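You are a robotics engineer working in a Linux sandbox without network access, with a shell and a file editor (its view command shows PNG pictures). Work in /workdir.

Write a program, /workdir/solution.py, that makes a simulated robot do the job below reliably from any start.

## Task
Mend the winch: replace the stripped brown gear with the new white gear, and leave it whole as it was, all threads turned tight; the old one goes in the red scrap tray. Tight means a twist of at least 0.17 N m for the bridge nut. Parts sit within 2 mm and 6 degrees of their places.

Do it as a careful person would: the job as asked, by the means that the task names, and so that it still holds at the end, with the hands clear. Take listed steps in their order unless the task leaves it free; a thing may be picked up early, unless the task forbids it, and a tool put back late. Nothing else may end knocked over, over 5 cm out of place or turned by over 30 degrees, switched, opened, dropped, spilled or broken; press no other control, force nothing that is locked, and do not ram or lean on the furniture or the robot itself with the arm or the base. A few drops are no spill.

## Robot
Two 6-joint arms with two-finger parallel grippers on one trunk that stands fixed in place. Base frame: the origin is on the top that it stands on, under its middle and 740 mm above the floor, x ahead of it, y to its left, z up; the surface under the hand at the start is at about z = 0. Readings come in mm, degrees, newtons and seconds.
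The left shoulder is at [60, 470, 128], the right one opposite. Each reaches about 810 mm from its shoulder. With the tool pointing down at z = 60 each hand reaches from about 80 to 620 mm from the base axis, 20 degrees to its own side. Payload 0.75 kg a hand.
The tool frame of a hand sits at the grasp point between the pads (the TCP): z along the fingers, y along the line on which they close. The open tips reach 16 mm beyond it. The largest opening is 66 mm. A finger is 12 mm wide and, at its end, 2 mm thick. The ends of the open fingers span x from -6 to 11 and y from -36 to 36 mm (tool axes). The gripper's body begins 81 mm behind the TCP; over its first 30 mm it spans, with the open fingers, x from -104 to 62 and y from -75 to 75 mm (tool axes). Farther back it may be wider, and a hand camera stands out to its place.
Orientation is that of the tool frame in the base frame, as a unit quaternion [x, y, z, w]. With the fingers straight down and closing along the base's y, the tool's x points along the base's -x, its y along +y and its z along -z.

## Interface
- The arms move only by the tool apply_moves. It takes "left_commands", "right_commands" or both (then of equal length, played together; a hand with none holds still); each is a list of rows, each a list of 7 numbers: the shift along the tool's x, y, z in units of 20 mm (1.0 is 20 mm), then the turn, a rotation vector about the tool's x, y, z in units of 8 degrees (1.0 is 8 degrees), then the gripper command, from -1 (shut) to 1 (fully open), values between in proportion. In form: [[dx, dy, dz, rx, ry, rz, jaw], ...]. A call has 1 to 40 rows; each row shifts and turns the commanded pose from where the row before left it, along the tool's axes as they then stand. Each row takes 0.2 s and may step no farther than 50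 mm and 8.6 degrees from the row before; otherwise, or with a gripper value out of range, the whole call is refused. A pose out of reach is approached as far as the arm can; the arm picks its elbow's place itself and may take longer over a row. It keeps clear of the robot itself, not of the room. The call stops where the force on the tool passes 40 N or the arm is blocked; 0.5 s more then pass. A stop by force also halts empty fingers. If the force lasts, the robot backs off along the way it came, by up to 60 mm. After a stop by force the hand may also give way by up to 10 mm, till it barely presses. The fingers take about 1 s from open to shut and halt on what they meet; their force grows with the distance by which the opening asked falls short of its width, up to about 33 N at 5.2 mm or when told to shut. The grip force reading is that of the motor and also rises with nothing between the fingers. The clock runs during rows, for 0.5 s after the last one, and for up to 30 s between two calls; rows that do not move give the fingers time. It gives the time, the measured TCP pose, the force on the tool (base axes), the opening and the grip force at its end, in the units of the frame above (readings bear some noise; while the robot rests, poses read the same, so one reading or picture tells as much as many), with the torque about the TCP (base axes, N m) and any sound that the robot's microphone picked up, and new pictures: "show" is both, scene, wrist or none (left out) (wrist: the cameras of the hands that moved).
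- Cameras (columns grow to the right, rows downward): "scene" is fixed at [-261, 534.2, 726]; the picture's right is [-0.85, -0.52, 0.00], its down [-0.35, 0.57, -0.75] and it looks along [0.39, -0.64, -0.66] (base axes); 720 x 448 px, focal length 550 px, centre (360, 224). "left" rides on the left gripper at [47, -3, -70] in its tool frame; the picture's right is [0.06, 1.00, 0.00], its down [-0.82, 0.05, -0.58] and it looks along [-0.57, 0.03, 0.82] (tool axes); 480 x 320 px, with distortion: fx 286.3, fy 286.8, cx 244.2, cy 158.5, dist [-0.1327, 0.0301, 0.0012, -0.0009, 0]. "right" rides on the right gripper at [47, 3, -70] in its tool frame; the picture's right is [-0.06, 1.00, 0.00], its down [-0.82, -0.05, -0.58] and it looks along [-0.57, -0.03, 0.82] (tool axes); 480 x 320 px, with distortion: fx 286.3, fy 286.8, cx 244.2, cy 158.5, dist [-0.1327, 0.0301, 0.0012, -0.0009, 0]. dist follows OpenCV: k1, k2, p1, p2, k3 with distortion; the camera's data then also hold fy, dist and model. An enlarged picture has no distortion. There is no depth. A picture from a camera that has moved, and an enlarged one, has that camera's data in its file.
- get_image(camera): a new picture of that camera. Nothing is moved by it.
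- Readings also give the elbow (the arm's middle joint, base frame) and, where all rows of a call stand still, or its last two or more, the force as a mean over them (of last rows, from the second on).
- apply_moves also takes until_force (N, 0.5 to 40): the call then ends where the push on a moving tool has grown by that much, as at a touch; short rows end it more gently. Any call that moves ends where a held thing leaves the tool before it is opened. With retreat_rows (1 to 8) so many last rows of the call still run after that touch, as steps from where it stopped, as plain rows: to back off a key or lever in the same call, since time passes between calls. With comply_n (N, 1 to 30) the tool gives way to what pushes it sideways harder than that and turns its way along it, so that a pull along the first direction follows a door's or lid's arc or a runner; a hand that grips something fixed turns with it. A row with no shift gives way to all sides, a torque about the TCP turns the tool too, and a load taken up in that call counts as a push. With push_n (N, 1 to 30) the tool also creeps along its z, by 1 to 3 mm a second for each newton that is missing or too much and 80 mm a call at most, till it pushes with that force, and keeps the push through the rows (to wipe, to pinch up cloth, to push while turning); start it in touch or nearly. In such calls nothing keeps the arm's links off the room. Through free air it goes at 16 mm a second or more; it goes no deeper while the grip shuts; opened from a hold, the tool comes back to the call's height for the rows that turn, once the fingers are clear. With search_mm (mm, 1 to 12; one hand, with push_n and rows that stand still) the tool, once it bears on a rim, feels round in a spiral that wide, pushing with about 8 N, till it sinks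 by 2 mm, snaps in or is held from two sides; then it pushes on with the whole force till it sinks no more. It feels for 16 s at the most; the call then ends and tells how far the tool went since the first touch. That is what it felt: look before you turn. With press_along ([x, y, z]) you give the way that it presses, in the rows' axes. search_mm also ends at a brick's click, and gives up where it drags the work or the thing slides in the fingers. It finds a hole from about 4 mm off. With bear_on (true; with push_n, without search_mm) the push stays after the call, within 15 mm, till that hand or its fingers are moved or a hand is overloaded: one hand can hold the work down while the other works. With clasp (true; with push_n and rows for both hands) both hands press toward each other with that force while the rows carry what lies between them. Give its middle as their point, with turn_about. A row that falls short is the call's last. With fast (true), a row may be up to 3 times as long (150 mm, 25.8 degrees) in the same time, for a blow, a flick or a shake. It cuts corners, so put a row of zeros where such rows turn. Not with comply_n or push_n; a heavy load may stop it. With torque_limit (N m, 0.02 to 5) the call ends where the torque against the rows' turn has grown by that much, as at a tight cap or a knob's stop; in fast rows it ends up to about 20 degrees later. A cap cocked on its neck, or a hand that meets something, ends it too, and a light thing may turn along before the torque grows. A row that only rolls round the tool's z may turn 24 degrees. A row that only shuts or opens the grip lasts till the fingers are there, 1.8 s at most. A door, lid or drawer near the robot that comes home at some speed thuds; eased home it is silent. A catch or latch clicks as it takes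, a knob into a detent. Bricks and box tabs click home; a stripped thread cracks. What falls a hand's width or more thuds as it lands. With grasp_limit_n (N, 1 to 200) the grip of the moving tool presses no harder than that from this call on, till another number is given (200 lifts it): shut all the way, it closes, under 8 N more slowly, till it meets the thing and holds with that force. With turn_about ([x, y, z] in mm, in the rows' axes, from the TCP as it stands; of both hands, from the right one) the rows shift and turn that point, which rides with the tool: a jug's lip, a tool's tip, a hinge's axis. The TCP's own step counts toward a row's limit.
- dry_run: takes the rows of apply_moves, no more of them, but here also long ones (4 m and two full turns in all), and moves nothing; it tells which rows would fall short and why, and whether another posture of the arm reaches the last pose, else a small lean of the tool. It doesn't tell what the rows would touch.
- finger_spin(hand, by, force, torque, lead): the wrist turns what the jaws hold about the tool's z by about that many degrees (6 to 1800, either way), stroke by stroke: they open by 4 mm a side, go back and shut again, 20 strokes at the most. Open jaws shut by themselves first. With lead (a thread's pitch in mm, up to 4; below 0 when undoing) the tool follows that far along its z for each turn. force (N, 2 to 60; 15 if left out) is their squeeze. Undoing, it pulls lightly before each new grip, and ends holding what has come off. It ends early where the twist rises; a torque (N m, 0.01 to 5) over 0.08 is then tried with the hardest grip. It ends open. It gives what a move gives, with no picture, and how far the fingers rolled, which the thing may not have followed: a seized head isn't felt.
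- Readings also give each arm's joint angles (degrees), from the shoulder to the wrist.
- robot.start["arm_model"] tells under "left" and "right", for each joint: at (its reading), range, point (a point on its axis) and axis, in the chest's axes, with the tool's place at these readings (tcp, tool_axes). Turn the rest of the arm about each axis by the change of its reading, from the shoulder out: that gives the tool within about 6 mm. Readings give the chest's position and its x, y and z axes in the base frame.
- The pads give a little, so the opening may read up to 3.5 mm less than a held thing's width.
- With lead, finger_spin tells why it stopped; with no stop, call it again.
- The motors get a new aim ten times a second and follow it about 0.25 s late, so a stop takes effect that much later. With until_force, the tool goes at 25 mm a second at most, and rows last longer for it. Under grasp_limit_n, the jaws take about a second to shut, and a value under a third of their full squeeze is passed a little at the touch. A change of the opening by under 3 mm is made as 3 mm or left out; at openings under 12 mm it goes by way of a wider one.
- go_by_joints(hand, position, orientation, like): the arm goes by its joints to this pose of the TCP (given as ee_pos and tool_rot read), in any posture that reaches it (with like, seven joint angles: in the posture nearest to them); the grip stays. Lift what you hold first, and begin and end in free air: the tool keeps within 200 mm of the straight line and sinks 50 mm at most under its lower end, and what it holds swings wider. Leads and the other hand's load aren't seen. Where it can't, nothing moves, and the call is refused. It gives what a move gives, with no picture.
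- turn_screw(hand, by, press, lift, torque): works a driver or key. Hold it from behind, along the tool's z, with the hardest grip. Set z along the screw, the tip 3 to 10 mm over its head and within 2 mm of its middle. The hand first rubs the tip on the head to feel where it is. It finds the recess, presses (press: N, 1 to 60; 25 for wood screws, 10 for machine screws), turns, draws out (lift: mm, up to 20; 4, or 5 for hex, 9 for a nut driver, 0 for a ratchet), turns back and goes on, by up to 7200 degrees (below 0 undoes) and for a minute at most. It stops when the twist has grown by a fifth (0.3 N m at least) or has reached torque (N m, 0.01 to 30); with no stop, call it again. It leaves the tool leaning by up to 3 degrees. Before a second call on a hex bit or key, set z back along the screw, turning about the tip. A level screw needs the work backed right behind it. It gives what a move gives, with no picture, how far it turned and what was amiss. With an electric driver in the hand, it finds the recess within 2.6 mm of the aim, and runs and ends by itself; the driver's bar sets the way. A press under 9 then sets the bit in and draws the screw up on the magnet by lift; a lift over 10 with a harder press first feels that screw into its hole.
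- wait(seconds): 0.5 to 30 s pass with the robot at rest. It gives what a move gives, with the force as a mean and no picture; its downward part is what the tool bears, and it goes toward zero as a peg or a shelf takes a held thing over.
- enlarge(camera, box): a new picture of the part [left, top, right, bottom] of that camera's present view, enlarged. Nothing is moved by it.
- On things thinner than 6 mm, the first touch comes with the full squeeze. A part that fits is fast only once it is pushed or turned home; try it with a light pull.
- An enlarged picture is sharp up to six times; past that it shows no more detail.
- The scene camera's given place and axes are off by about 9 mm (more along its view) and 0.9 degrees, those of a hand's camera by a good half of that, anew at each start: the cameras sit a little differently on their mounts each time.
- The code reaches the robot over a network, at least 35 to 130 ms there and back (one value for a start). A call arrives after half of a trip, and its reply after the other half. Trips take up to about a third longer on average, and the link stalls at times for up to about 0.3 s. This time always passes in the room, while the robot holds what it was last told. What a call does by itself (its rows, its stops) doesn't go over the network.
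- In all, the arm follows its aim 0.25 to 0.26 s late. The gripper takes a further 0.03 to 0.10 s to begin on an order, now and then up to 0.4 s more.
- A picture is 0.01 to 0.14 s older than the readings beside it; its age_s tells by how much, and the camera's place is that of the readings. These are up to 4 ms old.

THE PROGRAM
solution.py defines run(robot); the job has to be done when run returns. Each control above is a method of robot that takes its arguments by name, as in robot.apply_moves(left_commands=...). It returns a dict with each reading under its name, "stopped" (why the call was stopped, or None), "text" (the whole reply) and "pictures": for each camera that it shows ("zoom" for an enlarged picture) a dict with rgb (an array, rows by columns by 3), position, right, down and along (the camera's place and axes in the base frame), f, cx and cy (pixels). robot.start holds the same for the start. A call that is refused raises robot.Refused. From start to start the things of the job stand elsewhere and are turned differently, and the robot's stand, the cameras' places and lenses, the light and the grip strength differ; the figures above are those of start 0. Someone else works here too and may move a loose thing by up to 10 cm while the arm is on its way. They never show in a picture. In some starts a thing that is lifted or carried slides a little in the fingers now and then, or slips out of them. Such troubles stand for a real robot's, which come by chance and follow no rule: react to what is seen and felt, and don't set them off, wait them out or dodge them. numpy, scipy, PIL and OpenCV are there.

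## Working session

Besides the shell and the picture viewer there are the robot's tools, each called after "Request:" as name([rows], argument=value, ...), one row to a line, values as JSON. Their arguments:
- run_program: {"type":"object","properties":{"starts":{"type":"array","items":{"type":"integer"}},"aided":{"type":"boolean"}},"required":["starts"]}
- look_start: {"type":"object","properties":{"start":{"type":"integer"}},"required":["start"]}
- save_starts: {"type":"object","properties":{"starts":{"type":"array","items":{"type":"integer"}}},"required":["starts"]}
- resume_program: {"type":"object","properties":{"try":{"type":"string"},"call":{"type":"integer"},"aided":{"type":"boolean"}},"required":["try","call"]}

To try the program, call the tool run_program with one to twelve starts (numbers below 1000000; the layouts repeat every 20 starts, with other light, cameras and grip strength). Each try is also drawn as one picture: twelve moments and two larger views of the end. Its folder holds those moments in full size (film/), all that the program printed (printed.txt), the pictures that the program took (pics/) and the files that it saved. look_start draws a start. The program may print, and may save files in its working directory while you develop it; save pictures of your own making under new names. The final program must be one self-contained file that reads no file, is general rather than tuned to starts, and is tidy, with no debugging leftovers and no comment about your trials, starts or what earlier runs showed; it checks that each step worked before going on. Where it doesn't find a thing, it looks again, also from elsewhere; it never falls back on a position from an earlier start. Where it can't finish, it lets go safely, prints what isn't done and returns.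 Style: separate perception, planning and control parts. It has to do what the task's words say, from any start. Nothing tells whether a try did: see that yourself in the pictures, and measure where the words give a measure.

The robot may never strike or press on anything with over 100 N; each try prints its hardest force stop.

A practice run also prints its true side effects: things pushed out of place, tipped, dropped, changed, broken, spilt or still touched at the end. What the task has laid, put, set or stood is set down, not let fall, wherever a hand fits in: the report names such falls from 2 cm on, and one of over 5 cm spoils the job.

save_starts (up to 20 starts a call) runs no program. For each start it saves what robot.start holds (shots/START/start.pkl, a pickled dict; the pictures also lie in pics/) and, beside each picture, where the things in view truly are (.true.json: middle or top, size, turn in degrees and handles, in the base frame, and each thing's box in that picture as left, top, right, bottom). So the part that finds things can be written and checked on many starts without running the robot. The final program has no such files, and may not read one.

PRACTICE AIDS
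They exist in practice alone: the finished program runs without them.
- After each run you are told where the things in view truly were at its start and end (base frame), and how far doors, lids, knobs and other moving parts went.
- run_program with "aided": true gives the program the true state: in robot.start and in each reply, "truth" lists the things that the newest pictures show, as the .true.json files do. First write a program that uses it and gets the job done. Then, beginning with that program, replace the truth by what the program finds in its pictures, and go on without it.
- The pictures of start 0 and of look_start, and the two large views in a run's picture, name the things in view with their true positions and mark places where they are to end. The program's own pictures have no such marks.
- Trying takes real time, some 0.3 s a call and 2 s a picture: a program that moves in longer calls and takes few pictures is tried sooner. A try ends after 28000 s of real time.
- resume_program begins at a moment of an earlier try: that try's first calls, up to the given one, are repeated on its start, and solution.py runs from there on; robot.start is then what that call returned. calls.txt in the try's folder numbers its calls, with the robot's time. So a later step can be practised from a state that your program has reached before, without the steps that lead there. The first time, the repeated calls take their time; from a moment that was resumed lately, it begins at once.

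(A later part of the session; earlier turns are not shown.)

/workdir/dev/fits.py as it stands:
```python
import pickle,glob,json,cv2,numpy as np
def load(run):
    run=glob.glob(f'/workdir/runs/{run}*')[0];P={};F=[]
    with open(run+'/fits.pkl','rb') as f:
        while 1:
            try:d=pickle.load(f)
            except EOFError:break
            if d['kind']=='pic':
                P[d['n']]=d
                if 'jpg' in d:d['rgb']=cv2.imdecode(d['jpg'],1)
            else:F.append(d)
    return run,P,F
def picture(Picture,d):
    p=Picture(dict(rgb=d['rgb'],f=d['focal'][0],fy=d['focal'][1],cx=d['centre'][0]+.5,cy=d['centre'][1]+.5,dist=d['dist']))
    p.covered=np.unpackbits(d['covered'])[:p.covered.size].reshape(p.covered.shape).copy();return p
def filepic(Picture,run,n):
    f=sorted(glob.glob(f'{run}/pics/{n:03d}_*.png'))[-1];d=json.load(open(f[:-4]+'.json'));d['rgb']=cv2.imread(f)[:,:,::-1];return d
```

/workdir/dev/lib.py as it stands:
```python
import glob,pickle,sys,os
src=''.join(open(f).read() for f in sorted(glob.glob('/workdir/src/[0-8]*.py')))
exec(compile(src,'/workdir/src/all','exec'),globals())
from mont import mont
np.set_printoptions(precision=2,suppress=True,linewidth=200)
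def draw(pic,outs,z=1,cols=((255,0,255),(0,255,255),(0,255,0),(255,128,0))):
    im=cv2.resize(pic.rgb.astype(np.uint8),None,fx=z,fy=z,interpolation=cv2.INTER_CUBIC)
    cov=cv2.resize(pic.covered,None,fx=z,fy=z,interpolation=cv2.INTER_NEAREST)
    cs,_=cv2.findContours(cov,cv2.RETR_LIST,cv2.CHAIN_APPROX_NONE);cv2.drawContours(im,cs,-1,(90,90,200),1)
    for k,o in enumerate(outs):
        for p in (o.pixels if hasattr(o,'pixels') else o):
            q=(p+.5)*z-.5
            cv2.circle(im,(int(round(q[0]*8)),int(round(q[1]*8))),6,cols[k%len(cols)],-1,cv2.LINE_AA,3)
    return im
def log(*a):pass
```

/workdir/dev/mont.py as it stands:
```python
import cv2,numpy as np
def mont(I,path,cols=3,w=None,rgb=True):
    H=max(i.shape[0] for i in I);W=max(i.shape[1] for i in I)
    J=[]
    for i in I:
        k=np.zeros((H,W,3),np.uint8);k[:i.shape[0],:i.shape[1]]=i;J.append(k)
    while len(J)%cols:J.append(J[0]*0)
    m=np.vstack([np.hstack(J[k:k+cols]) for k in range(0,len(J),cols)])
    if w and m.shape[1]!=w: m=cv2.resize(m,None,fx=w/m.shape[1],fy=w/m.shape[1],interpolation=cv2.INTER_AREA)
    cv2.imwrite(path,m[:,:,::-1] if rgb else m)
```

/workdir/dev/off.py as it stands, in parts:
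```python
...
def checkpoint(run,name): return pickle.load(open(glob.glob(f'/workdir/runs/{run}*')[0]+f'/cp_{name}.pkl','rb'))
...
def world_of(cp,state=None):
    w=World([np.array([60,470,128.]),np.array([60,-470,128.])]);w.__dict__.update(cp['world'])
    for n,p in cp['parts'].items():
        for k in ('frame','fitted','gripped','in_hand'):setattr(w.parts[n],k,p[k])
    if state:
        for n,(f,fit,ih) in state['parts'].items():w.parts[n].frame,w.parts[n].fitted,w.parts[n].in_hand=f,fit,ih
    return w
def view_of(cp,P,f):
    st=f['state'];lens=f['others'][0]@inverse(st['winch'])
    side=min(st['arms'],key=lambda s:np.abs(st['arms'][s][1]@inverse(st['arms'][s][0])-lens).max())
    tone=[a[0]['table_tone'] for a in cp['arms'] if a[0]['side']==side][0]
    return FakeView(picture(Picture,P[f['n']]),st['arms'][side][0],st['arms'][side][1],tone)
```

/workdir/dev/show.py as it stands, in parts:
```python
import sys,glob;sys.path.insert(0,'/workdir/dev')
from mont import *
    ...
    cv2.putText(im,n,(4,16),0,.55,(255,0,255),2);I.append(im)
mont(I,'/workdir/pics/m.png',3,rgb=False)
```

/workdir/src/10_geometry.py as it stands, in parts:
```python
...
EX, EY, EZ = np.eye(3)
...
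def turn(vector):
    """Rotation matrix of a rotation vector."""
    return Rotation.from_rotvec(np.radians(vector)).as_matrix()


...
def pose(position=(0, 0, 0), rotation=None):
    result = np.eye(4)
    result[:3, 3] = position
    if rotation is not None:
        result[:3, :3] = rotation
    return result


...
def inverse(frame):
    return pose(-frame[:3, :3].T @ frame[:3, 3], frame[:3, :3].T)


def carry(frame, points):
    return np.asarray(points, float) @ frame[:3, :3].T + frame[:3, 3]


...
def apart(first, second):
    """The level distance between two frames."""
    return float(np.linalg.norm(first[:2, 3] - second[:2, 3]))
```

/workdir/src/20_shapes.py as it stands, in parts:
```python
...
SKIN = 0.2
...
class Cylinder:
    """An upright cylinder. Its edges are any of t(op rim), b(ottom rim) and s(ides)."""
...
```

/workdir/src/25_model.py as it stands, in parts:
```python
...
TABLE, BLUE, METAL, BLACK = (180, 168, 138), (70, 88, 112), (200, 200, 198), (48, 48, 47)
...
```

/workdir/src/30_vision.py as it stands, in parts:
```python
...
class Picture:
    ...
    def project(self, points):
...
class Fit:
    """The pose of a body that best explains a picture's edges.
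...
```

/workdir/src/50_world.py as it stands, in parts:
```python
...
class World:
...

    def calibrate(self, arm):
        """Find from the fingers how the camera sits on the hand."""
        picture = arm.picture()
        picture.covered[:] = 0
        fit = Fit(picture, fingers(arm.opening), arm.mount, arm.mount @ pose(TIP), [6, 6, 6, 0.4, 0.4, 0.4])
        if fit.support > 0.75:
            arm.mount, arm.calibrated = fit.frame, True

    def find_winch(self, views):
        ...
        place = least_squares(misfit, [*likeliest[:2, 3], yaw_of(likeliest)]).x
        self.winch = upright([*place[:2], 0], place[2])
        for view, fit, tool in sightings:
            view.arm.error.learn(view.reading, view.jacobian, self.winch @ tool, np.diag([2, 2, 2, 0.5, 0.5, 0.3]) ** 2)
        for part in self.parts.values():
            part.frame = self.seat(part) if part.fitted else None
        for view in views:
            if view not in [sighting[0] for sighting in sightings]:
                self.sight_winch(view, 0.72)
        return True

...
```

```bash
cd /workdir; cat > dev/crop.py <<'E'
"""crop.py RUN:n[:who-index] ... : enlarged crops round the fits of pictures"""
import sys;sys.path.insert(0,'/workdir/dev')
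from lib import *
from fits import *
I=[];C={};half=int(os.environ.get('H',60));z=int(os.environ.get('Z',3))
for a in sys.argv[1:]:
    r,n,*k=a.split(':');n=int(n)
    if r not in C:C[r]=load(r)
    run,P,F=C[r];p=picture(Picture,P[n]);fs=[f for f in F if f['n']==n and f['who'] not in('sight_winch','calibrate')]
    f=fs[int(k[0])] if k else max(fs,key=lambda f:f['support']*len(f['pixels']));c=np.clip(p.project(carry(f['frame'],(0,0,7))).astype(int),half,p.size-half)
    p.rgb=255*(p.rgb/255)**float(os.environ.get('G',1))
    im=draw(p,[f['pixels']] if os.environ.get('O') else [],z)[(c[1]-half)*z:(c[1]+half)*z,(c[0]-half)*z:(c[0]+half)*z].copy();cv2.putText(im,a[-9:],(4,16),0,.5,(255,0,255),1);I.append(im)
mont(I,'/workdir/pics/m.png',max(1,1500//I[0].shape[1]))
E
G=0.6 H=55 Z=3 python3 dev/crop.py 030_start113:62 030_start113:63 030_start113:64 030_start113:66 030_start123:30 030_start123:31 030_start123:32 030_start123:33; sed -n '/== take_off green gear/,/SETBACK/p' runs/030_start113/log.txt | grep -v "fit#" | head -22 | cut -c1-200
```

```text
== take_off green gear
   grasp green gear [89.9  0.   0. ] [ 0  0 23] 14 0.9
== take_hold 
  [650] r tool [ 266.2 -331.5   70.2] tilt [0.3 0.2] yaw 34.0 lag [-2.7 -0.5 -5.9 -0.3  0.9  0.1] F [-1.9  0.4 -4.6] M [ 0.02 -0.1  -0.05] w 36.1 0.1 
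  [654] r tool [340.1 -50.6 126. ] tilt [ 0.2 -0.4] yaw 89.8 lag [ 3.3 -1.1  0.  -0.2 -0.2 -0.3] F [1.2 0.4 4.2] M [-0.05  0.12 -0.05] w 36.1 0.2 
  [656] r tool [338.4 -51.3  95.5] tilt [0.1 0.3] yaw 90.2 lag [-0.9  1.7  0.6 -0.   0.2  0.3] F [-1.  -0.8  2.4] M [ 0.03  0.09 -0.18] w 36.1 0.1 
  [658] r tool [337.7 -50.6  81.4] tilt [ 0.1 -0. ] yaw 89.6 lag [ 3.1 -0.5  0.8 -0.   0.1 -0.1] F [2.  1.2 3.6] M [-0.09  0.14  0.08] w 36.1 0.0 
   miss [ 0.3 -0.5 -0.7]
  [659] r tool [337.7 -51.9  79.8] tilt [-0.6 -0.2] yaw 89.4 lag [ 3.1 -1.8 -0.8 -0.7 -0.  -0.3] F [-0.9 -0.8  3.3] M [-0.04  0.13  0.07] w 12.8 33.1 
== lift green gear
  [663] r tool [338.1 -49.9  91.9] tilt [-2.4  0.9] yaw 89.6 lag [ -0.9  -0.6 -56.2  -3.8   2.4   0.4] F [1.5 3.6 3. ] M [ 0.11 -0.01 -0.04] w 5.7 33.1 stopped in row 14 (right hand): the force on the
SETBACK the green gear slipped out of the fingers
== take_off green gear
   grasp green gear [89.9  0.   0. ] [ 0  0 23] 14 0.9
== take_hold 
  [671] r tool [336.4 -90.5 136.4] tilt [-1.1  0.6] yaw 89.9 lag [-0.7  2.4 -5.9 -0.4  0.2  0.2] F [ 8.2 12.8  0.6] M [-0.04  0.17 -0.01] w 35.6 0.0  stops so far: 1, the hardest at 46 N
  [673] r tool [336.1 -52.  122.3] tilt [0.1 0.1] yaw 89.6 lag [ 2.3 -0.7  6.9  0.9 -0.6 -0.2] F [2.  0.8 3.5] M [-0.08  0.14  0.05] w 35.6 0.1  stops so far: 1, the hardest at 46 N
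  [675] r tool [338.3 -51.2  94.1] tilt [-0.3  0.2] yaw 89.8 lag [-1.1  3.1  5.8  0.6 -0.3 -0.1] F [-2.  -2.1  1.3] M [ 0.13  0.05 -0.12] w 35.6 0.0  stops so far: 1, the hardest at 46 N
  [676] r tool [338.8 -51.7  81.9] tilt [-0.1 -0.1] yaw 89.9 lag [ 2.8  0.9  7.2  0.5 -0.4 -0.1] F [0.3 1.  3.7] M [-0.09  0.12  0.06] w 35.6 0.0  stops so far: 1, the hardest at 46 N
   miss [-0.8  0.6 -1.2]
  [678] r tool [337.9 -51.1  79.8] tilt [ 0.  -0.1] yaw 90.0 lag [ 1.8  1.5  5.1  0.7 -0.4  0.1] F [2.7 3.6 4.1] M [-0.07  0.17  0.05] w 12.8 32.8  stops so far: 1, the hardest at 46 N
== lift green gear
```

View /workdir/pics/m.png

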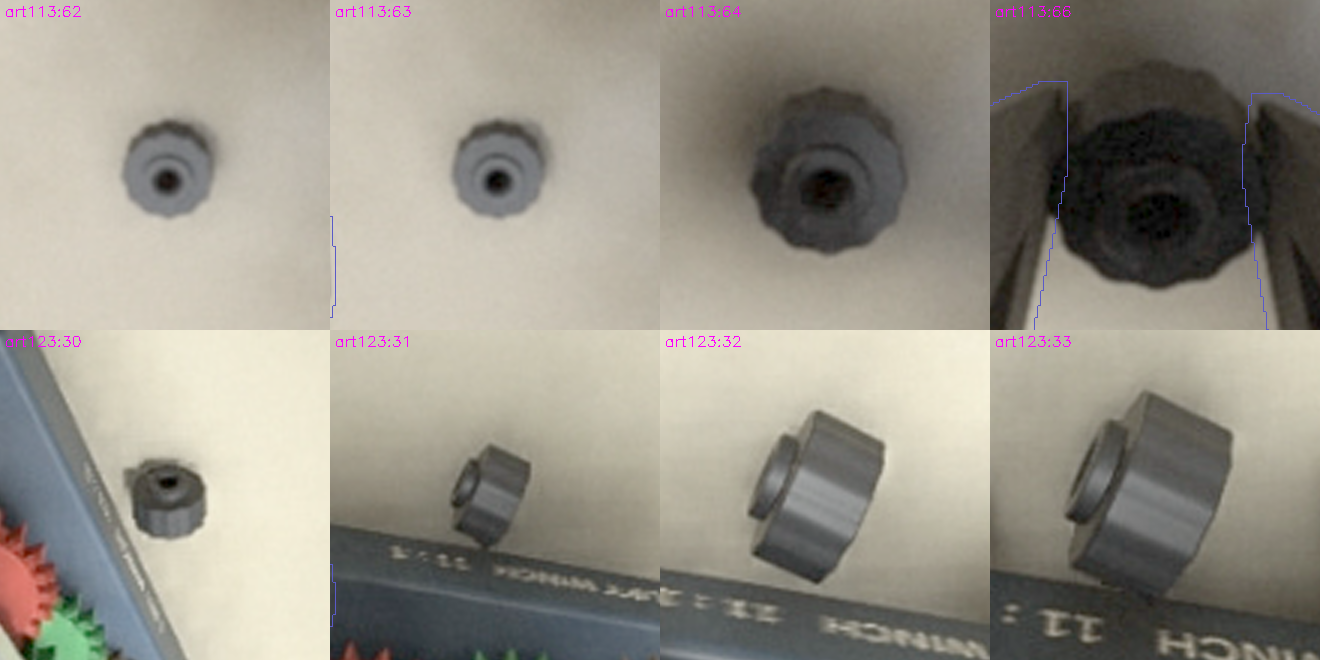

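```bash
cd /workdir; grep -E "fit#[0-9]+ fit_part|merit " runs/030_start113/log.txt | awk -F'[# ]+' '/fit#/{n=$3} /merit (drum|far)/{print n, $3,$4,$5}' | head -22| tr '\n' ';' | cut -c1-500
```

```text
13 drum 0.0 [;20 drum 1.32 [;20 drum 1.32 [;21 drum 1.32 [;22 drum 1.27 [;23 drum 1.23 [;26 drum 1.22 [;34 far nut 0.48;34 far nut 1.28;34 far nut 0.44;34 far nut 0.9;35 far nut 1.29;36 far nut 1.16;37 far nut 1.18;40 far nut 1.17;
```

```bash
cd /workdir; G=0.6 H=55 Z=3 python3 dev/crop.py 030_start113:20 030_start113:22 030_start113:35 030_start113:36; grep -E "TRUTH winch drum" runs/030_start113/log.txt runs/030_start123/log.txt | cut -c1-100; grep -h BIAS runs/030_start123/log.txt
```

```text
runs/030_start113/log.txt:      TRUTH winch drum [335.0, -90.0, 92.0] -90.0 0
runs/030_start113/log.txt:      TRUTH winch drum [335.0, -90.0, 115.0] -89.0 0
runs/030_start113/log.txt:      TRUTH winch drum [257.0, -172.0, 150.0] -146.0 51
runs/030_start113/log.txt:      TRUTH winch drum [107.0, -195.0, 11.0] -49.0 180
runs/030_start113/log.txt:      TRUTH winch drum [109.0, -195.0, 11.0] -49.0 180
runs/030_start113/log.txt:      TRUTH winch drum [109.0, -195.0, 22.0] -49.0 180
runs/030_start113/log.txt:      TRUTH winch drum [224.0, -210.0, 65.0] -56.0 178
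runs/030_start113/log.txt:      TRUTH winch drum [224.0, -210.0, 27.0] -56.0 179
runs/030_start113/log.txt:      TRUTH winch drum [224.0, -210.0, 11.0] -56.0 179
runs/030_start113/log.txt:      TRUTH winch drum [224.0, -210.0, 11.0] -57.0 180
runs/030_start123/log.txt:      TRUTH winch drum [235.0, -90.0, 92.0] -90.0 0
runs/030_start123/log.txt:      TRUTH winch drum [236.0, -90.0, 92.0] -90.0 1
runs/030_start123/log.txt:      TRUTH winch drum [237.0, -89.0, 117.0] -90.0 1
runs/030_start123/log.txt:      TRUTH winch drum [156.0, -233.0, 147.0] -115.0 45
runs/030_start123/log.txt:      TRUTH winch drum [149.0, -157.0, 11.0] -7.0 180
runs/030_start123/log.txt:      TRUTH winch drum [149.0, -156.0, 11.0] -7.0 180
runs/030_start123/log.txt:      TRUTH winch drum [149.0, -157.0, 22.0] -7.0 180
runs/030_start123/log.txt:      TRUTH winch drum [152.0, -248.0, 65.0] -13.0 179
runs/030_start123/log.txt:      TRUTH winch drum [152.0, -244.0, 27.0] -13.0 179
runs/030_start123/log.txt:      TRUTH winch drum [152.0, -245.0, 11.0] -13.0 179
runs/030_start123/log.txt:      TRUTH winch drum [152.0, -245.0, 11.0] -13.0 180
   BIAS off far nut right -178 [ 0.67  0.19 -0.51]
   BIAS off far nut right -178 [ 0.55  0.19 -0.32]
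   BIAS off far nut right -178 [ 0.33  0.38 -0.15]
   BIAS off far nut right -178 [0.08 0.27 0.33]
```

View /workdir/pics/m.png

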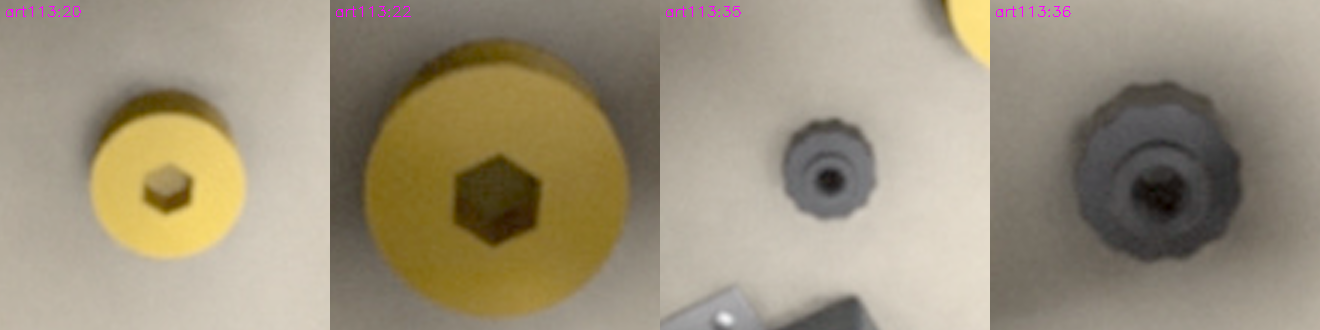

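```bash
cd /workdir; python3 - <<'E'
import sys;sys.path.insert(0,'/workdir/dev')
from lib import *
from fits import *
run,P,F=load('030_start113');I=[]
for n in (9,10,27,41):I.append((255*(P[n]['rgb']/255)**.7).astype(np.uint8)[100:,80:400])
mont(I,'/workdir/pics/m.png',4)
E
```

```text
(no output)
```

View /workdir/pics/m.png

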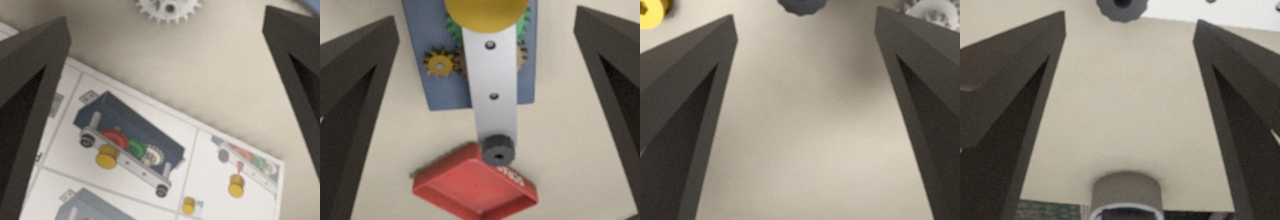

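```bash
cd /workdir; python3 - <<'E'
import sys;sys.path.insert(0,'/workdir/dev')
from lib import *
from fits import *
run,P,F=load('030_start113');I=[]
for n in (10,11,27,28,41,42):I.append(cv2.resize((255*(P[n]['rgb']/255)**.6).astype(np.uint8)[0:190,170:320],None,fx=1.6,fy=1.6))
mont(I,'/workdir/pics/m.png',6)
E
```

```text
(no output)
```

View /workdir/pics/m.png

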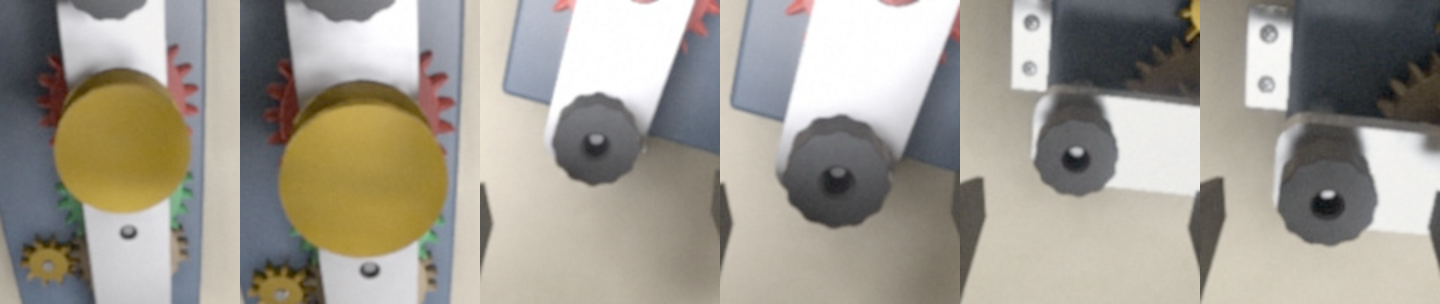

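```bash
cd /workdir; cat > dev/twin1.py <<'E'
import sys;sys.path.insert(0,'/workdir/dev')
from off import *
run,P,F=load('030_start113')
flip=pose((0,0,18),turn(180*EX))
def nut(rc,rh,step=1.0):return [Cylinder(0,0,12.1,3.2,14.8,BLACK,step=1.5),Cylinder(0,0,rc,0,3.2,BLACK,"b",step),Cylinder(0,0,rh,-0.01,14.81+SKIN,(15,15,15),"tb",1.0)]
S=[]
for n in (34,35,36,37,62,63,64,65,201,202,203,211,212,213):
    f=max([f for f in F if f['n']==n and f['who']=='fit_part'],key=lambda f:f['support']*len(f['pixels']));S.append((picture(Picture,P[n]),f['frame'],n))
def own(f,i):
    w=f.weight[f.outline.owner==i];return np.mean(w>.15) if len(w) else np.nan
for rc,rh in((6.3,3.4),(6.6,3.7),(6.9,4.0),(7.2,4.3)):
    R=[]
    for p,fr,n in S:
        g=fr@flip;f=Fit(p,nut(rc,rh),g,g,[1,1,3,1,1,1]);R.append((own(f,1),own(f,2),f.weight[f.outline.owner==1].mean(),f.weight[f.outline.owner==2].mean()))
    print(rc,rh,np.mean(R,0))
for p,fr,n in S:
    a,b=[Fit(p,nut(6.7,3.7),g,g,[2,2,3,1,1,1]) for g in(fr,fr@flip)];print(n,round(np.linalg.norm(fr[:3,3])),a.count,round(a.evidence),b.count,round(b.evidence),round(own(b,1),2),end=' | ')
print()
for r in ('028_start113','028_start121','030_start113'):
    run,P,F=load(r);cp=checkpoint(r,'survey')
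    for f in F:
        if f['who']!='fit_part' or r[:3]=='030':continue
        w=world_of(cp,f['state']);v=view_of(cp,P,f);g=inverse(v.lens)@f['guess']
        if not [p for p in w.parts.values() if p.threaded and p.frame is not None and apart(p.frame,g)<1e-3]:continue
        fr=f['frame'];a,b=[Fit(v.picture,nut(6.7,3.7),g,g,[2,2,3,1,1,1]) for g in(fr,fr@flip)];print(f['n'],round(np.linalg.norm(fr[:3,3])),a.count,round(a.evidence),b.count,round(b.evidence),round(own(b,1),2),end=' | ')
E
python3 dev/twin1.py
```

```text
6.3 3.4 [0.48 0.9  0.32 0.71]
6.6 3.7 [0.57 0.85 0.35 0.59]
6.9 4.0 [0.59 0.81 0.34 0.52]
7.2 4.3 [0.56 0.69 0.3  0.41]
34 235 114 102 157 99 0.47 | 35 241 114 106 158 108 0.51 | 36 142 113 75 156 98 0.77 | 37 118 113 55 156 90 0.81 | 62 248 115 101 158 94 0.33 | 63 247 115 85 158 90 0.42 | 64 152 114 80 156 94 0.72 | 65 125 113 75 156 86 0.67 | 201 246 115 93 158 102 0.44 | 202 151 113 97 157 99 0.67 | 203 124 113 63 157 93 0.6 | 211 251 115 93 158 108 0.49 | 212 250 115 95 158 104 0.44 | 213 150 113 95 156 110 0.79 | 
19 123 112 62 156 -2 0.02 | 24 132 114 68 157 7 0.05 | 19 126 113 65 157 5 0.0 | 24 125 113 65 156 6 0.0 | 
```

```bash
cd /workdir; ls; ls dev src; wc -l src/*; cat dev/build.sh; cat src/10_geometry* src/20_shapes* src/25_model*
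```

```text
__pycache__
dev
pics
runs
shots
solution.py
src
start0
dev:
base0.py
build.sh
bundle.py
cal1.py
cal2.py
cal3.py
col1.py
crop.py
dr.sh
fing0.py
fing1.py
fing2.py
fing3.py
fits.py
fol.py
fric1.py
fric2.py
geo1.py
geo2.py
geo3.py
hooks.py
iou.pkl
iou1.py
kin.pkl
kin1.py
lay.py
lib.py
merit1.py
mont.py
moves.py
nutp.py
off.py
ov.py
plan1.py
set1.py
show.py
slid.py
src_v1
src_v2
st.py
sv1.py
sv2.py
sv3.py
t_a.py
t_b.py
t_bias.py
t_cal.py
t_data.py
t_dis.py
t_drop.py
t_fric.py
t_set.py
t_survey.py
twin1.py

src:
10_geometry.py
20_shapes.py
25_model.py
30_vision.py
40_plan.py
50_world.py
60_planning.py
70_arm.py
80_hand.py
90_job.py
   93 src/10_geometry.py
  123 src/20_shapes.py
  135 src/25_model.py
  214 src/30_vision.py
  164 src/40_plan.py
  211 src/50_world.py
  164 src/60_planning.py
  285 src/70_arm.py
  296 src/80_hand.py
  163 src/90_job.py
 1848 total
#!/bin/bash
# usage: build.sh [tail.py ...]
cd /workdir; cat src/[0-9]*.py "$@" > solution.py; python3 -m py_compile solution.py && wc -l solution.py
import itertools

import cv2
import numpy as np
from scipy.optimize import least_squares
from scipy.spatial import ConvexHull
from scipy.spatial.transform import Rotation

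# ============================================================================
# Geometry: poses are 4 x 4 matrices, lengths are mm, angles are degrees
# ============================================================================

EX, EY, EZ = np.eye(3)


def unit(v):
    return v / np.maximum(np.linalg.norm(v, axis=-1, keepdims=True), 1e-9)


def turn(vector):
    """Rotation matrix of a rotation vector."""
    return Rotation.from_rotvec(np.radians(vector)).as_matrix()


def turn_of(matrix):
    """Rotation vector of a rotation matrix."""
    return np.degrees(Rotation.from_matrix(matrix).as_rotvec())


def pose(position=(0, 0, 0), rotation=None):
    result = np.eye(4)
    result[:3, 3] = position
    if rotation is not None:
        result[:3, :3] = rotation
    return result


def upright(position, yaw=0.0):
    return pose(position, turn(EZ * yaw))


def inverse(frame):
    return pose(-frame[:3, :3].T @ frame[:3, 3], frame[:3, :3].T)


def carry(frame, points):
    return np.asarray(points, float) @ frame[:3, :3].T + frame[:3, 3]


def shifted(frame, offset):
    return pose(offset) @ frame


def twisted(frame, twist):
    """The frame shifted by twist[:3] and turned about its origin by twist[3:]."""
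    return pose(frame[:3, 3] + twist[:3], turn(twist[3:]) @ frame[:3, :3])


def twist_between(start, end):
    return np.r_[end[:3, 3] - start[:3, 3], turn_of(end[:3, :3] @ start[:3, :3].T)]


def yaw_of(frame):
    return float(np.degrees(np.arctan2(frame[1, 0], frame[0, 0])))


def tilt_of(frame):
    return float(np.degrees(np.arccos(np.clip(frame[2, 2], -1, 1))))


def wrapped(angle, period=360.0):
    return (angle + period / 2) % period - period / 2


def fingers_down(position, yaw, roll=0.0, pitch=0.0):
    """Tool pose with the camera looking toward yaw. The fingers point down, but for roll and pitch."""
    return pose(position, Rotation.from_euler("ZXY", [yaw, roll, pitch], degrees=True).as_matrix() * [-1, 1, -1])


def angles_of(tool):
    """The yaw, roll and pitch of a tool pose."""
    x, y, z = (tool[:3, :3] * [-1, 1, -1]).T
    return np.degrees([np.arctan2(-y[0], y[1]), np.arcsin(np.clip(y[2], -1, 1)), np.arctan2(-x[2], z[2])])


def above(position, height):
    return np.array([position[0], position[1], height], float)


def apart(first, second):
    """The level distance between two frames."""
    return float(np.linalg.norm(first[:2, 3] - second[:2, 3]))


# ============================================================================
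# Shapes: simple solids that give their edges and can be hit by rays
# ============================================================================

SKIN = 0.2


def slab(origin, rays, low, high):
    """Ray parameters at which rays enter and leave the range low..high of one axis."""
    rays = np.where(np.abs(rays) < 1e-9, 1e-9, rays)
    a, b = (low - origin) / rays, (high - origin) / rays
    return np.minimum(a, b), np.maximum(a, b)


def line_samples(start, end, step):
    start, end = np.asarray(start, float), np.asarray(end, float)
    count = max(2, int(np.linalg.norm(end - start) / step))
    share = (np.arange(count)[:, None] + 0.5) / count
    return start + share * (end - start), np.tile(unit(end - start), (count, 1))


def ring(count):
    angle = np.arange(count) * 2 * np.pi / count
    return np.c_[np.cos(angle), np.sin(angle), np.zeros(count)]


class Cylinder:
    """An upright cylinder. Its edges are any of t(op rim), b(ottom rim) and s(ides)."""

    def __init__(self, x, y, radius, low, high, colour, edges="tbs", step=2.0):
        self.centre, self.radius, self.low, self.high = np.array([x, y], float), radius, low, high
        self.colour, self.kinds, self.step = colour, edges, step
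        self.corners = np.concatenate([[x, y, z] + radius * ring(16) for z in (low, high)])

    def hit(self, origin, rays):
        x, y = origin[..., 0] - self.centre[0], origin[..., 1] - self.centre[1]
        a = np.maximum(rays[..., 0] ** 2 + rays[..., 1] ** 2, 1e-12)
        b = rays[..., 0] * x + rays[..., 1] * y
        square = b * b - a * (x * x + y * y - (self.radius - SKIN) ** 2)
        root = np.sqrt(np.maximum(square, 0))
        enter, leave = slab(origin[..., 2], rays[..., 2], self.low, self.high - SKIN)
        enter, leave = np.maximum(enter, (-b - root) / a), np.minimum(leave, (root - b) / a)
        return np.where((square > 0) & (enter < leave) & (enter > 0), enter, np.inf)

    def edges(self, eye):
        radial = ring(max(14, int(2 * np.pi * round(self.radius) / self.step)))
        for kind, z in (("t", self.high), ("b", self.low)):
            if kind in self.kinds:
                yield np.r_[self.centre, z] + self.radius * radial, np.cross(EZ, radial)
        offset = eye[:2] - self.centre
        if "s" in self.kinds:
            spread = np.arccos(min(1.0, self.radius / max(np.linalg.norm(offset), 1e-6)))
            for side in np.arctan2(offset[1], offset[0]) + np.array([-spread, spread]):
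                foot = self.centre + self.radius * np.array([np.cos(side), np.sin(side)])
                yield line_samples([*foot, self.low], [*foot, self.high], self.step)


class Block:
    """A box whose top edges are rounded by fillet and whose corners are left out over corner."""

    def __init__(self, low, high, colour, fillet=0.0, corner=2.0, edges="tb", step=3.0):
        self.low, self.high = np.array(low, float), np.array(high, float)
        self.colour, self.fillet, self.corner, self.kinds, self.step = colour, fillet, corner, edges, step
        self.corners = np.where(np.indices((2, 2, 2)).reshape(3, -1).T, self.high, self.low)

    def hit(self, origin, rays):
        skin = SKIN + 0.3 * self.fillet
        enter, leave = slab(origin, rays, self.low + [skin, skin, 0], self.high - skin)
        enter, leave = enter.max(-1), leave.min(-1)
        return np.where((enter < leave) & (enter > 0), enter, np.inf)

    def edges(self, eye):
        for axis in (0, 1):
            for sign, place in ((-1, self.low[axis]), (1, self.high[axis])):
                outward = sign * np.eye(3)[axis]
                start, end = self.low + self.corner, self.high - self.corner
                start[axis] = end[axis] = place
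                facing = sign * (eye[axis] - place) > 0
                if facing and "b" in self.kinds:
                    start[2] = end[2] = self.low[2]
                    yield line_samples(start, end, self.step)
                if "t" in self.kinds and not (facing and self.fillet):
                    start[2] = end[2] = self.high[2]
                    points, along = line_samples(start, end, self.step)
                    points -= self.fillet * (outward + EZ)
                    normal = unit(np.cross(along, eye - points))
                    yield points + self.fillet * normal * np.sign(normal @ (outward + EZ))[:, None], along


class Hull:
    """A convex solid, with edges between the listed pairs of its corners."""

    def __init__(self, corners, pairs, colour, step=1.0):
        self.corners, self.pairs, self.colour, self.step = np.array(corners, float), pairs, colour, step
        self.faces = ConvexHull(self.corners).equations

    def hit(self, origin, rays):
        closing = rays @ self.faces[:, :3].T
        closing = np.where(np.abs(closing) < 1e-9, 1e-9, closing)
        distance = -(self.faces[:, :3] @ origin + self.faces[:, 3] + SKIN) / closing
        enter = np.where(closing < 0, distance, -np.inf).max(1)
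        leave = np.where(closing > 0, distance, np.inf).min(1)
        return np.where((enter < leave) & (enter > 0), enter, np.inf)

    def edges(self, eye):
        for a, b in self.pairs:
            yield line_samples(self.corners[a], self.corners[b], self.step)


class Placed:
    """A solid that is set into another frame."""

    def __init__(self, solid, frame):
        self.solid, self.frame, self.back, self.colour = solid, frame, inverse(frame), solid.colour

    def hit(self, origin, rays):
        return self.solid.hit(carry(self.back, origin), rays @ self.frame[:3, :3])

    def edges(self, eye):
        for points, along in self.solid.edges(carry(self.back, eye)):
            yield carry(self.frame, points), along @ self.frame[:3, :3].T



# ============================================================================
# What the things look like. The winch's frame lies on the table under the
# middle pin, with y toward the first gear and x toward the motor's side.
# ============================================================================

TABLE, BLUE, METAL, BLACK = (180, 168, 138), (70, 88, 112), (200, 200, 198), (48, 48, 47)
YELLOW, RED, GREEN, BROWN = (225, 180, 50), (170, 62, 55), (62, 125, 72), (130, 105, 72)
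WHITE, BRASS, HOLE = (210, 206, 196), (165, 122, 40), (120, 120, 118)

TIP = np.array([2.5, 0.0, 16.0])
FINGER = np.array([(-5, 0, 0), (5, 0, 0), (5, 1.6, 0), (-5, 1.6, 0),
                   (-18.3, 3.7, -36), (18.3, 3.7, -36), (11.8, 18.1, -36), (-11.8, 18.1, -36)])
BODY = np.array([(x, y, -75) for x in np.linspace(-116, 74, 16) for y in np.linspace(-87, 87, 15)] + [(62, 0, -62)]
                + [(x, y, z) for x in (-45, 0, 45) for y in (-45, 0, 45) for z in (-150, -230)])


def both_fingers(points, opening):
    """Points of one finger, set on each side of the tool."""
    return [(points + [0, opening / 2, 0]) * [1, side, 1] + TIP for side in (-1, 1)]


def fingers(opening):
    """The ends of both fingers, in the tool's frame."""
    return [Hull(corners, [(0, 1), (0, 4), (2, 6)], BLACK) for corners in both_fingers(FINGER, opening)]


def finger_bulk(opening):
    """Corners of two convex lumps a finger that hold all of it that the hand's camera sees."""
    blade = np.array([(-5, 0, 0), (5, 0, 0), (5, 1.6, 0), (-27.2, 6.2, -60), (16.3, 6.2, -60), (16.3, 29, -60)])
    root = np.array([(13, 3.7, -38), (13, 60, -38), (24, 5, -50), (24, 60, -50),
                     (24, 5, -66), (24, 60, -66), (-20, 6, -60), (-20, 60, -60)])
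    return both_fingers(blade, opening) + both_fingers(root, opening)


def hand_points(opening):
    """Points on the fingers, and round the gripper's body and the wrist."""
    finger = np.concatenate([FINGER[:4] + share * (FINGER[4:] - FINGER[:4]) for share in np.linspace(0, 1.5, 7)])
    return np.concatenate([*both_fingers(finger, opening), BODY])


BASE, BASE_MIDDLE, TRAY = (200, 100), pose((12.75, 0, 0)), (140, 110)
STUD_Y, STUD_TOP, THREAD_TOP, PITCH = 86.0, 87.0, 86.0, 1.0
PIN_TOP, STUB_TOP, KEY_TOP = 78.5, 64.5, 93.0


def frame_solids():
    """The fixed parts of the winch."""
    solids = [Block([-37, -100, 0], [62.5, 100, 30], BLUE, fillet=2.5, corner=4, edges="t"),
              Block([-7.3, -118.2, 0], [32.7, 118.2, 2], METAL, corner=1, edges="t"),
              Cylinder(40.4, 40, 14.5, 31, 38.5, BRASS, ""), Cylinder(40.4, 40, 9.6, 31, 39.2, BRASS, "t")]
    for y in (-STUD_Y, STUD_Y):
        solids += [Cylinder(0, y, 7, 30, 72, METAL), Cylinder(0, y, 2.95, 72, STUD_TOP - 1, HOLE, "s"),
                   Cylinder(0, y, 2.1, 80, STUD_TOP, METAL, "t")]
    for y, collar, top in ((40, 31, PIN_TOP), (0, 41, PIN_TOP), (-40, 51, STUB_TOP)):
        solids += [Cylinder(0, y, 6.9, 30, collar, BRASS), Cylinder(0, y, 2.95, collar, top - 2, HOLE, "s"),
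                   Cylinder(0, y, 1.9, collar, top, METAL, "t")]
    return solids


def tray_solids():
    corner = np.array([TRAY[1] / 2, TRAY[0] / 2])
    sides = [sign * (corner - 4) * axis for axis in np.eye(2) for sign in (-1, 1)]
    return [Block([*-corner, 0], [*corner, 4], RED),
            *(Block([*(side - corner + abs(side)), 0], [*(side + corner - abs(side)), 28], RED) for side in sides)]


def gear_solids(colour, height):
    return [Cylinder(0, 0, 27.5, 0, 7.5, colour, ""), Cylinder(0, 0, 24.5, 0, 8, colour),
            Cylinder(0, 0, 14.5, 8, 19.5, colour, ""), Cylinder(0, 0, 7, 20, height, colour, "ts", 1.0)]


def output_gear_solids():
    return [Cylinder(0, 0, 27.5, 0, 7.5, RED, ""), Cylinder(0, 0, 24.5, 0, 8, RED),
            Cylinder(0, 0, 11, 8, 19.8, RED, "tb", 1.5), Cylinder(0, 0, 8.1, 20, 29.8, RED, "t", 1.5),
            Cylinder(0, 0, 6.8, 30, 42, RED, "")]


def bridge_solids():
    return [Block([-15, -100, 0], [15, 100, 8], METAL, corner=8), Cylinder(0, -40, 8.25, 7, 8.01, HOLE, "t"),
            *(Cylinder(0, y, 3.2, 7, 8.01, HOLE, "t") for y in (-STUD_Y, 0, 40, STUD_Y))]


def drum_solids():
    return [Cylinder(0, 0, 19, 19, 22, YELLOW), Cylinder(0, 0, 15, 3, 19, YELLOW, "s"),
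            Cylinder(0, 0, 19, 0, 3, YELLOW)]


def nut_solids():
    return [Cylinder(0, 0, 12.1, 3.2, 14.8, BLACK, step=1.5), Cylinder(0, 0, 5, 0, 3.2, BLACK, "")]


class Part:
    """A part of the winch and where it is believed to be. Its frame lies in the middle of its foot.

    tone: the class of its colour; size: its length (0 if it is round), breadth and height;
    seat: its foot in the winch's frame; clear: the height of its foot when just off its pins;
    width: what the fingers take hold of; tips: how high above its foot the fingertips go.
    """

    def __init__(self, name, solids, tone, size, seat, clear, width, tips):
        self.name, self.solids, self.tone = name, solids, tone
        self.length, self.breadth, self.height = size
        self.seat, self.clear, self.width, self.tips = pose(seat), clear, width, tips
        self.threaded, self.toothed = name.endswith("nut"), name.endswith("gear")
        self.middle = EZ * (4 if self.toothed else self.height / 2)
        self.corners = np.concatenate([solid.corners for solid in solids])
        self.swing = {"bridge": 0.8, "drum": 18.0}.get(name, 6.0)
        self.frame, self.fitted, self.gripped, self.in_hand = None, False, None, None

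    @property
    def standing(self):
        return tilt_of(self.frame) < 8

    @property
    def square(self):
        """Whether its axis lies along the fingers that hold it."""
        return tilt_of(self.in_hand) > 174

    def footing(self, frame):
        """The upright frame under its middle that is level with its lowest point."""
        return upright(above(carry(frame, self.middle), carry(frame, self.corners)[:, 2].min()), yaw_of(frame))


def make_parts():
    parts = [Part("drum", drum_solids(), "yellow", (0, 38, 22), (0, -40, 81), KEY_TOP, 38, 8),
             Part("far nut", nut_solids(), "black", (0, 25, 15), (0, -STUD_Y, 80), STUD_TOP, 25, 5.5),
             Part("near nut", nut_solids(), "black", (0, 25, 15), (0, STUD_Y, 80), STUD_TOP, 25, 5.5),
             Part("bridge", bridge_solids(), "grey", (200, 30, 8), (0, 0, 72), KEY_TOP, 30, 1.5),
             Part("red gear", output_gear_solids(), "red", (0, 58, 42), (0, -40, 51), STUB_TOP, 22, 11),
             Part("green gear", gear_solids(GREEN, 30), "green", (0, 58, 30), (0, 0, 41), PIN_TOP, 14, 23),
             Part("brown gear", gear_solids(BROWN, 40), "brown", (0, 58, 40), (0, 40, 31), PIN_TOP, 14, 24),
             Part("white gear", gear_solids(WHITE, 40), "white", (0, 58, 40), (0, 40, 31), PIN_TOP, 14, 24)]
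    return {part.name: part for part in parts}
```

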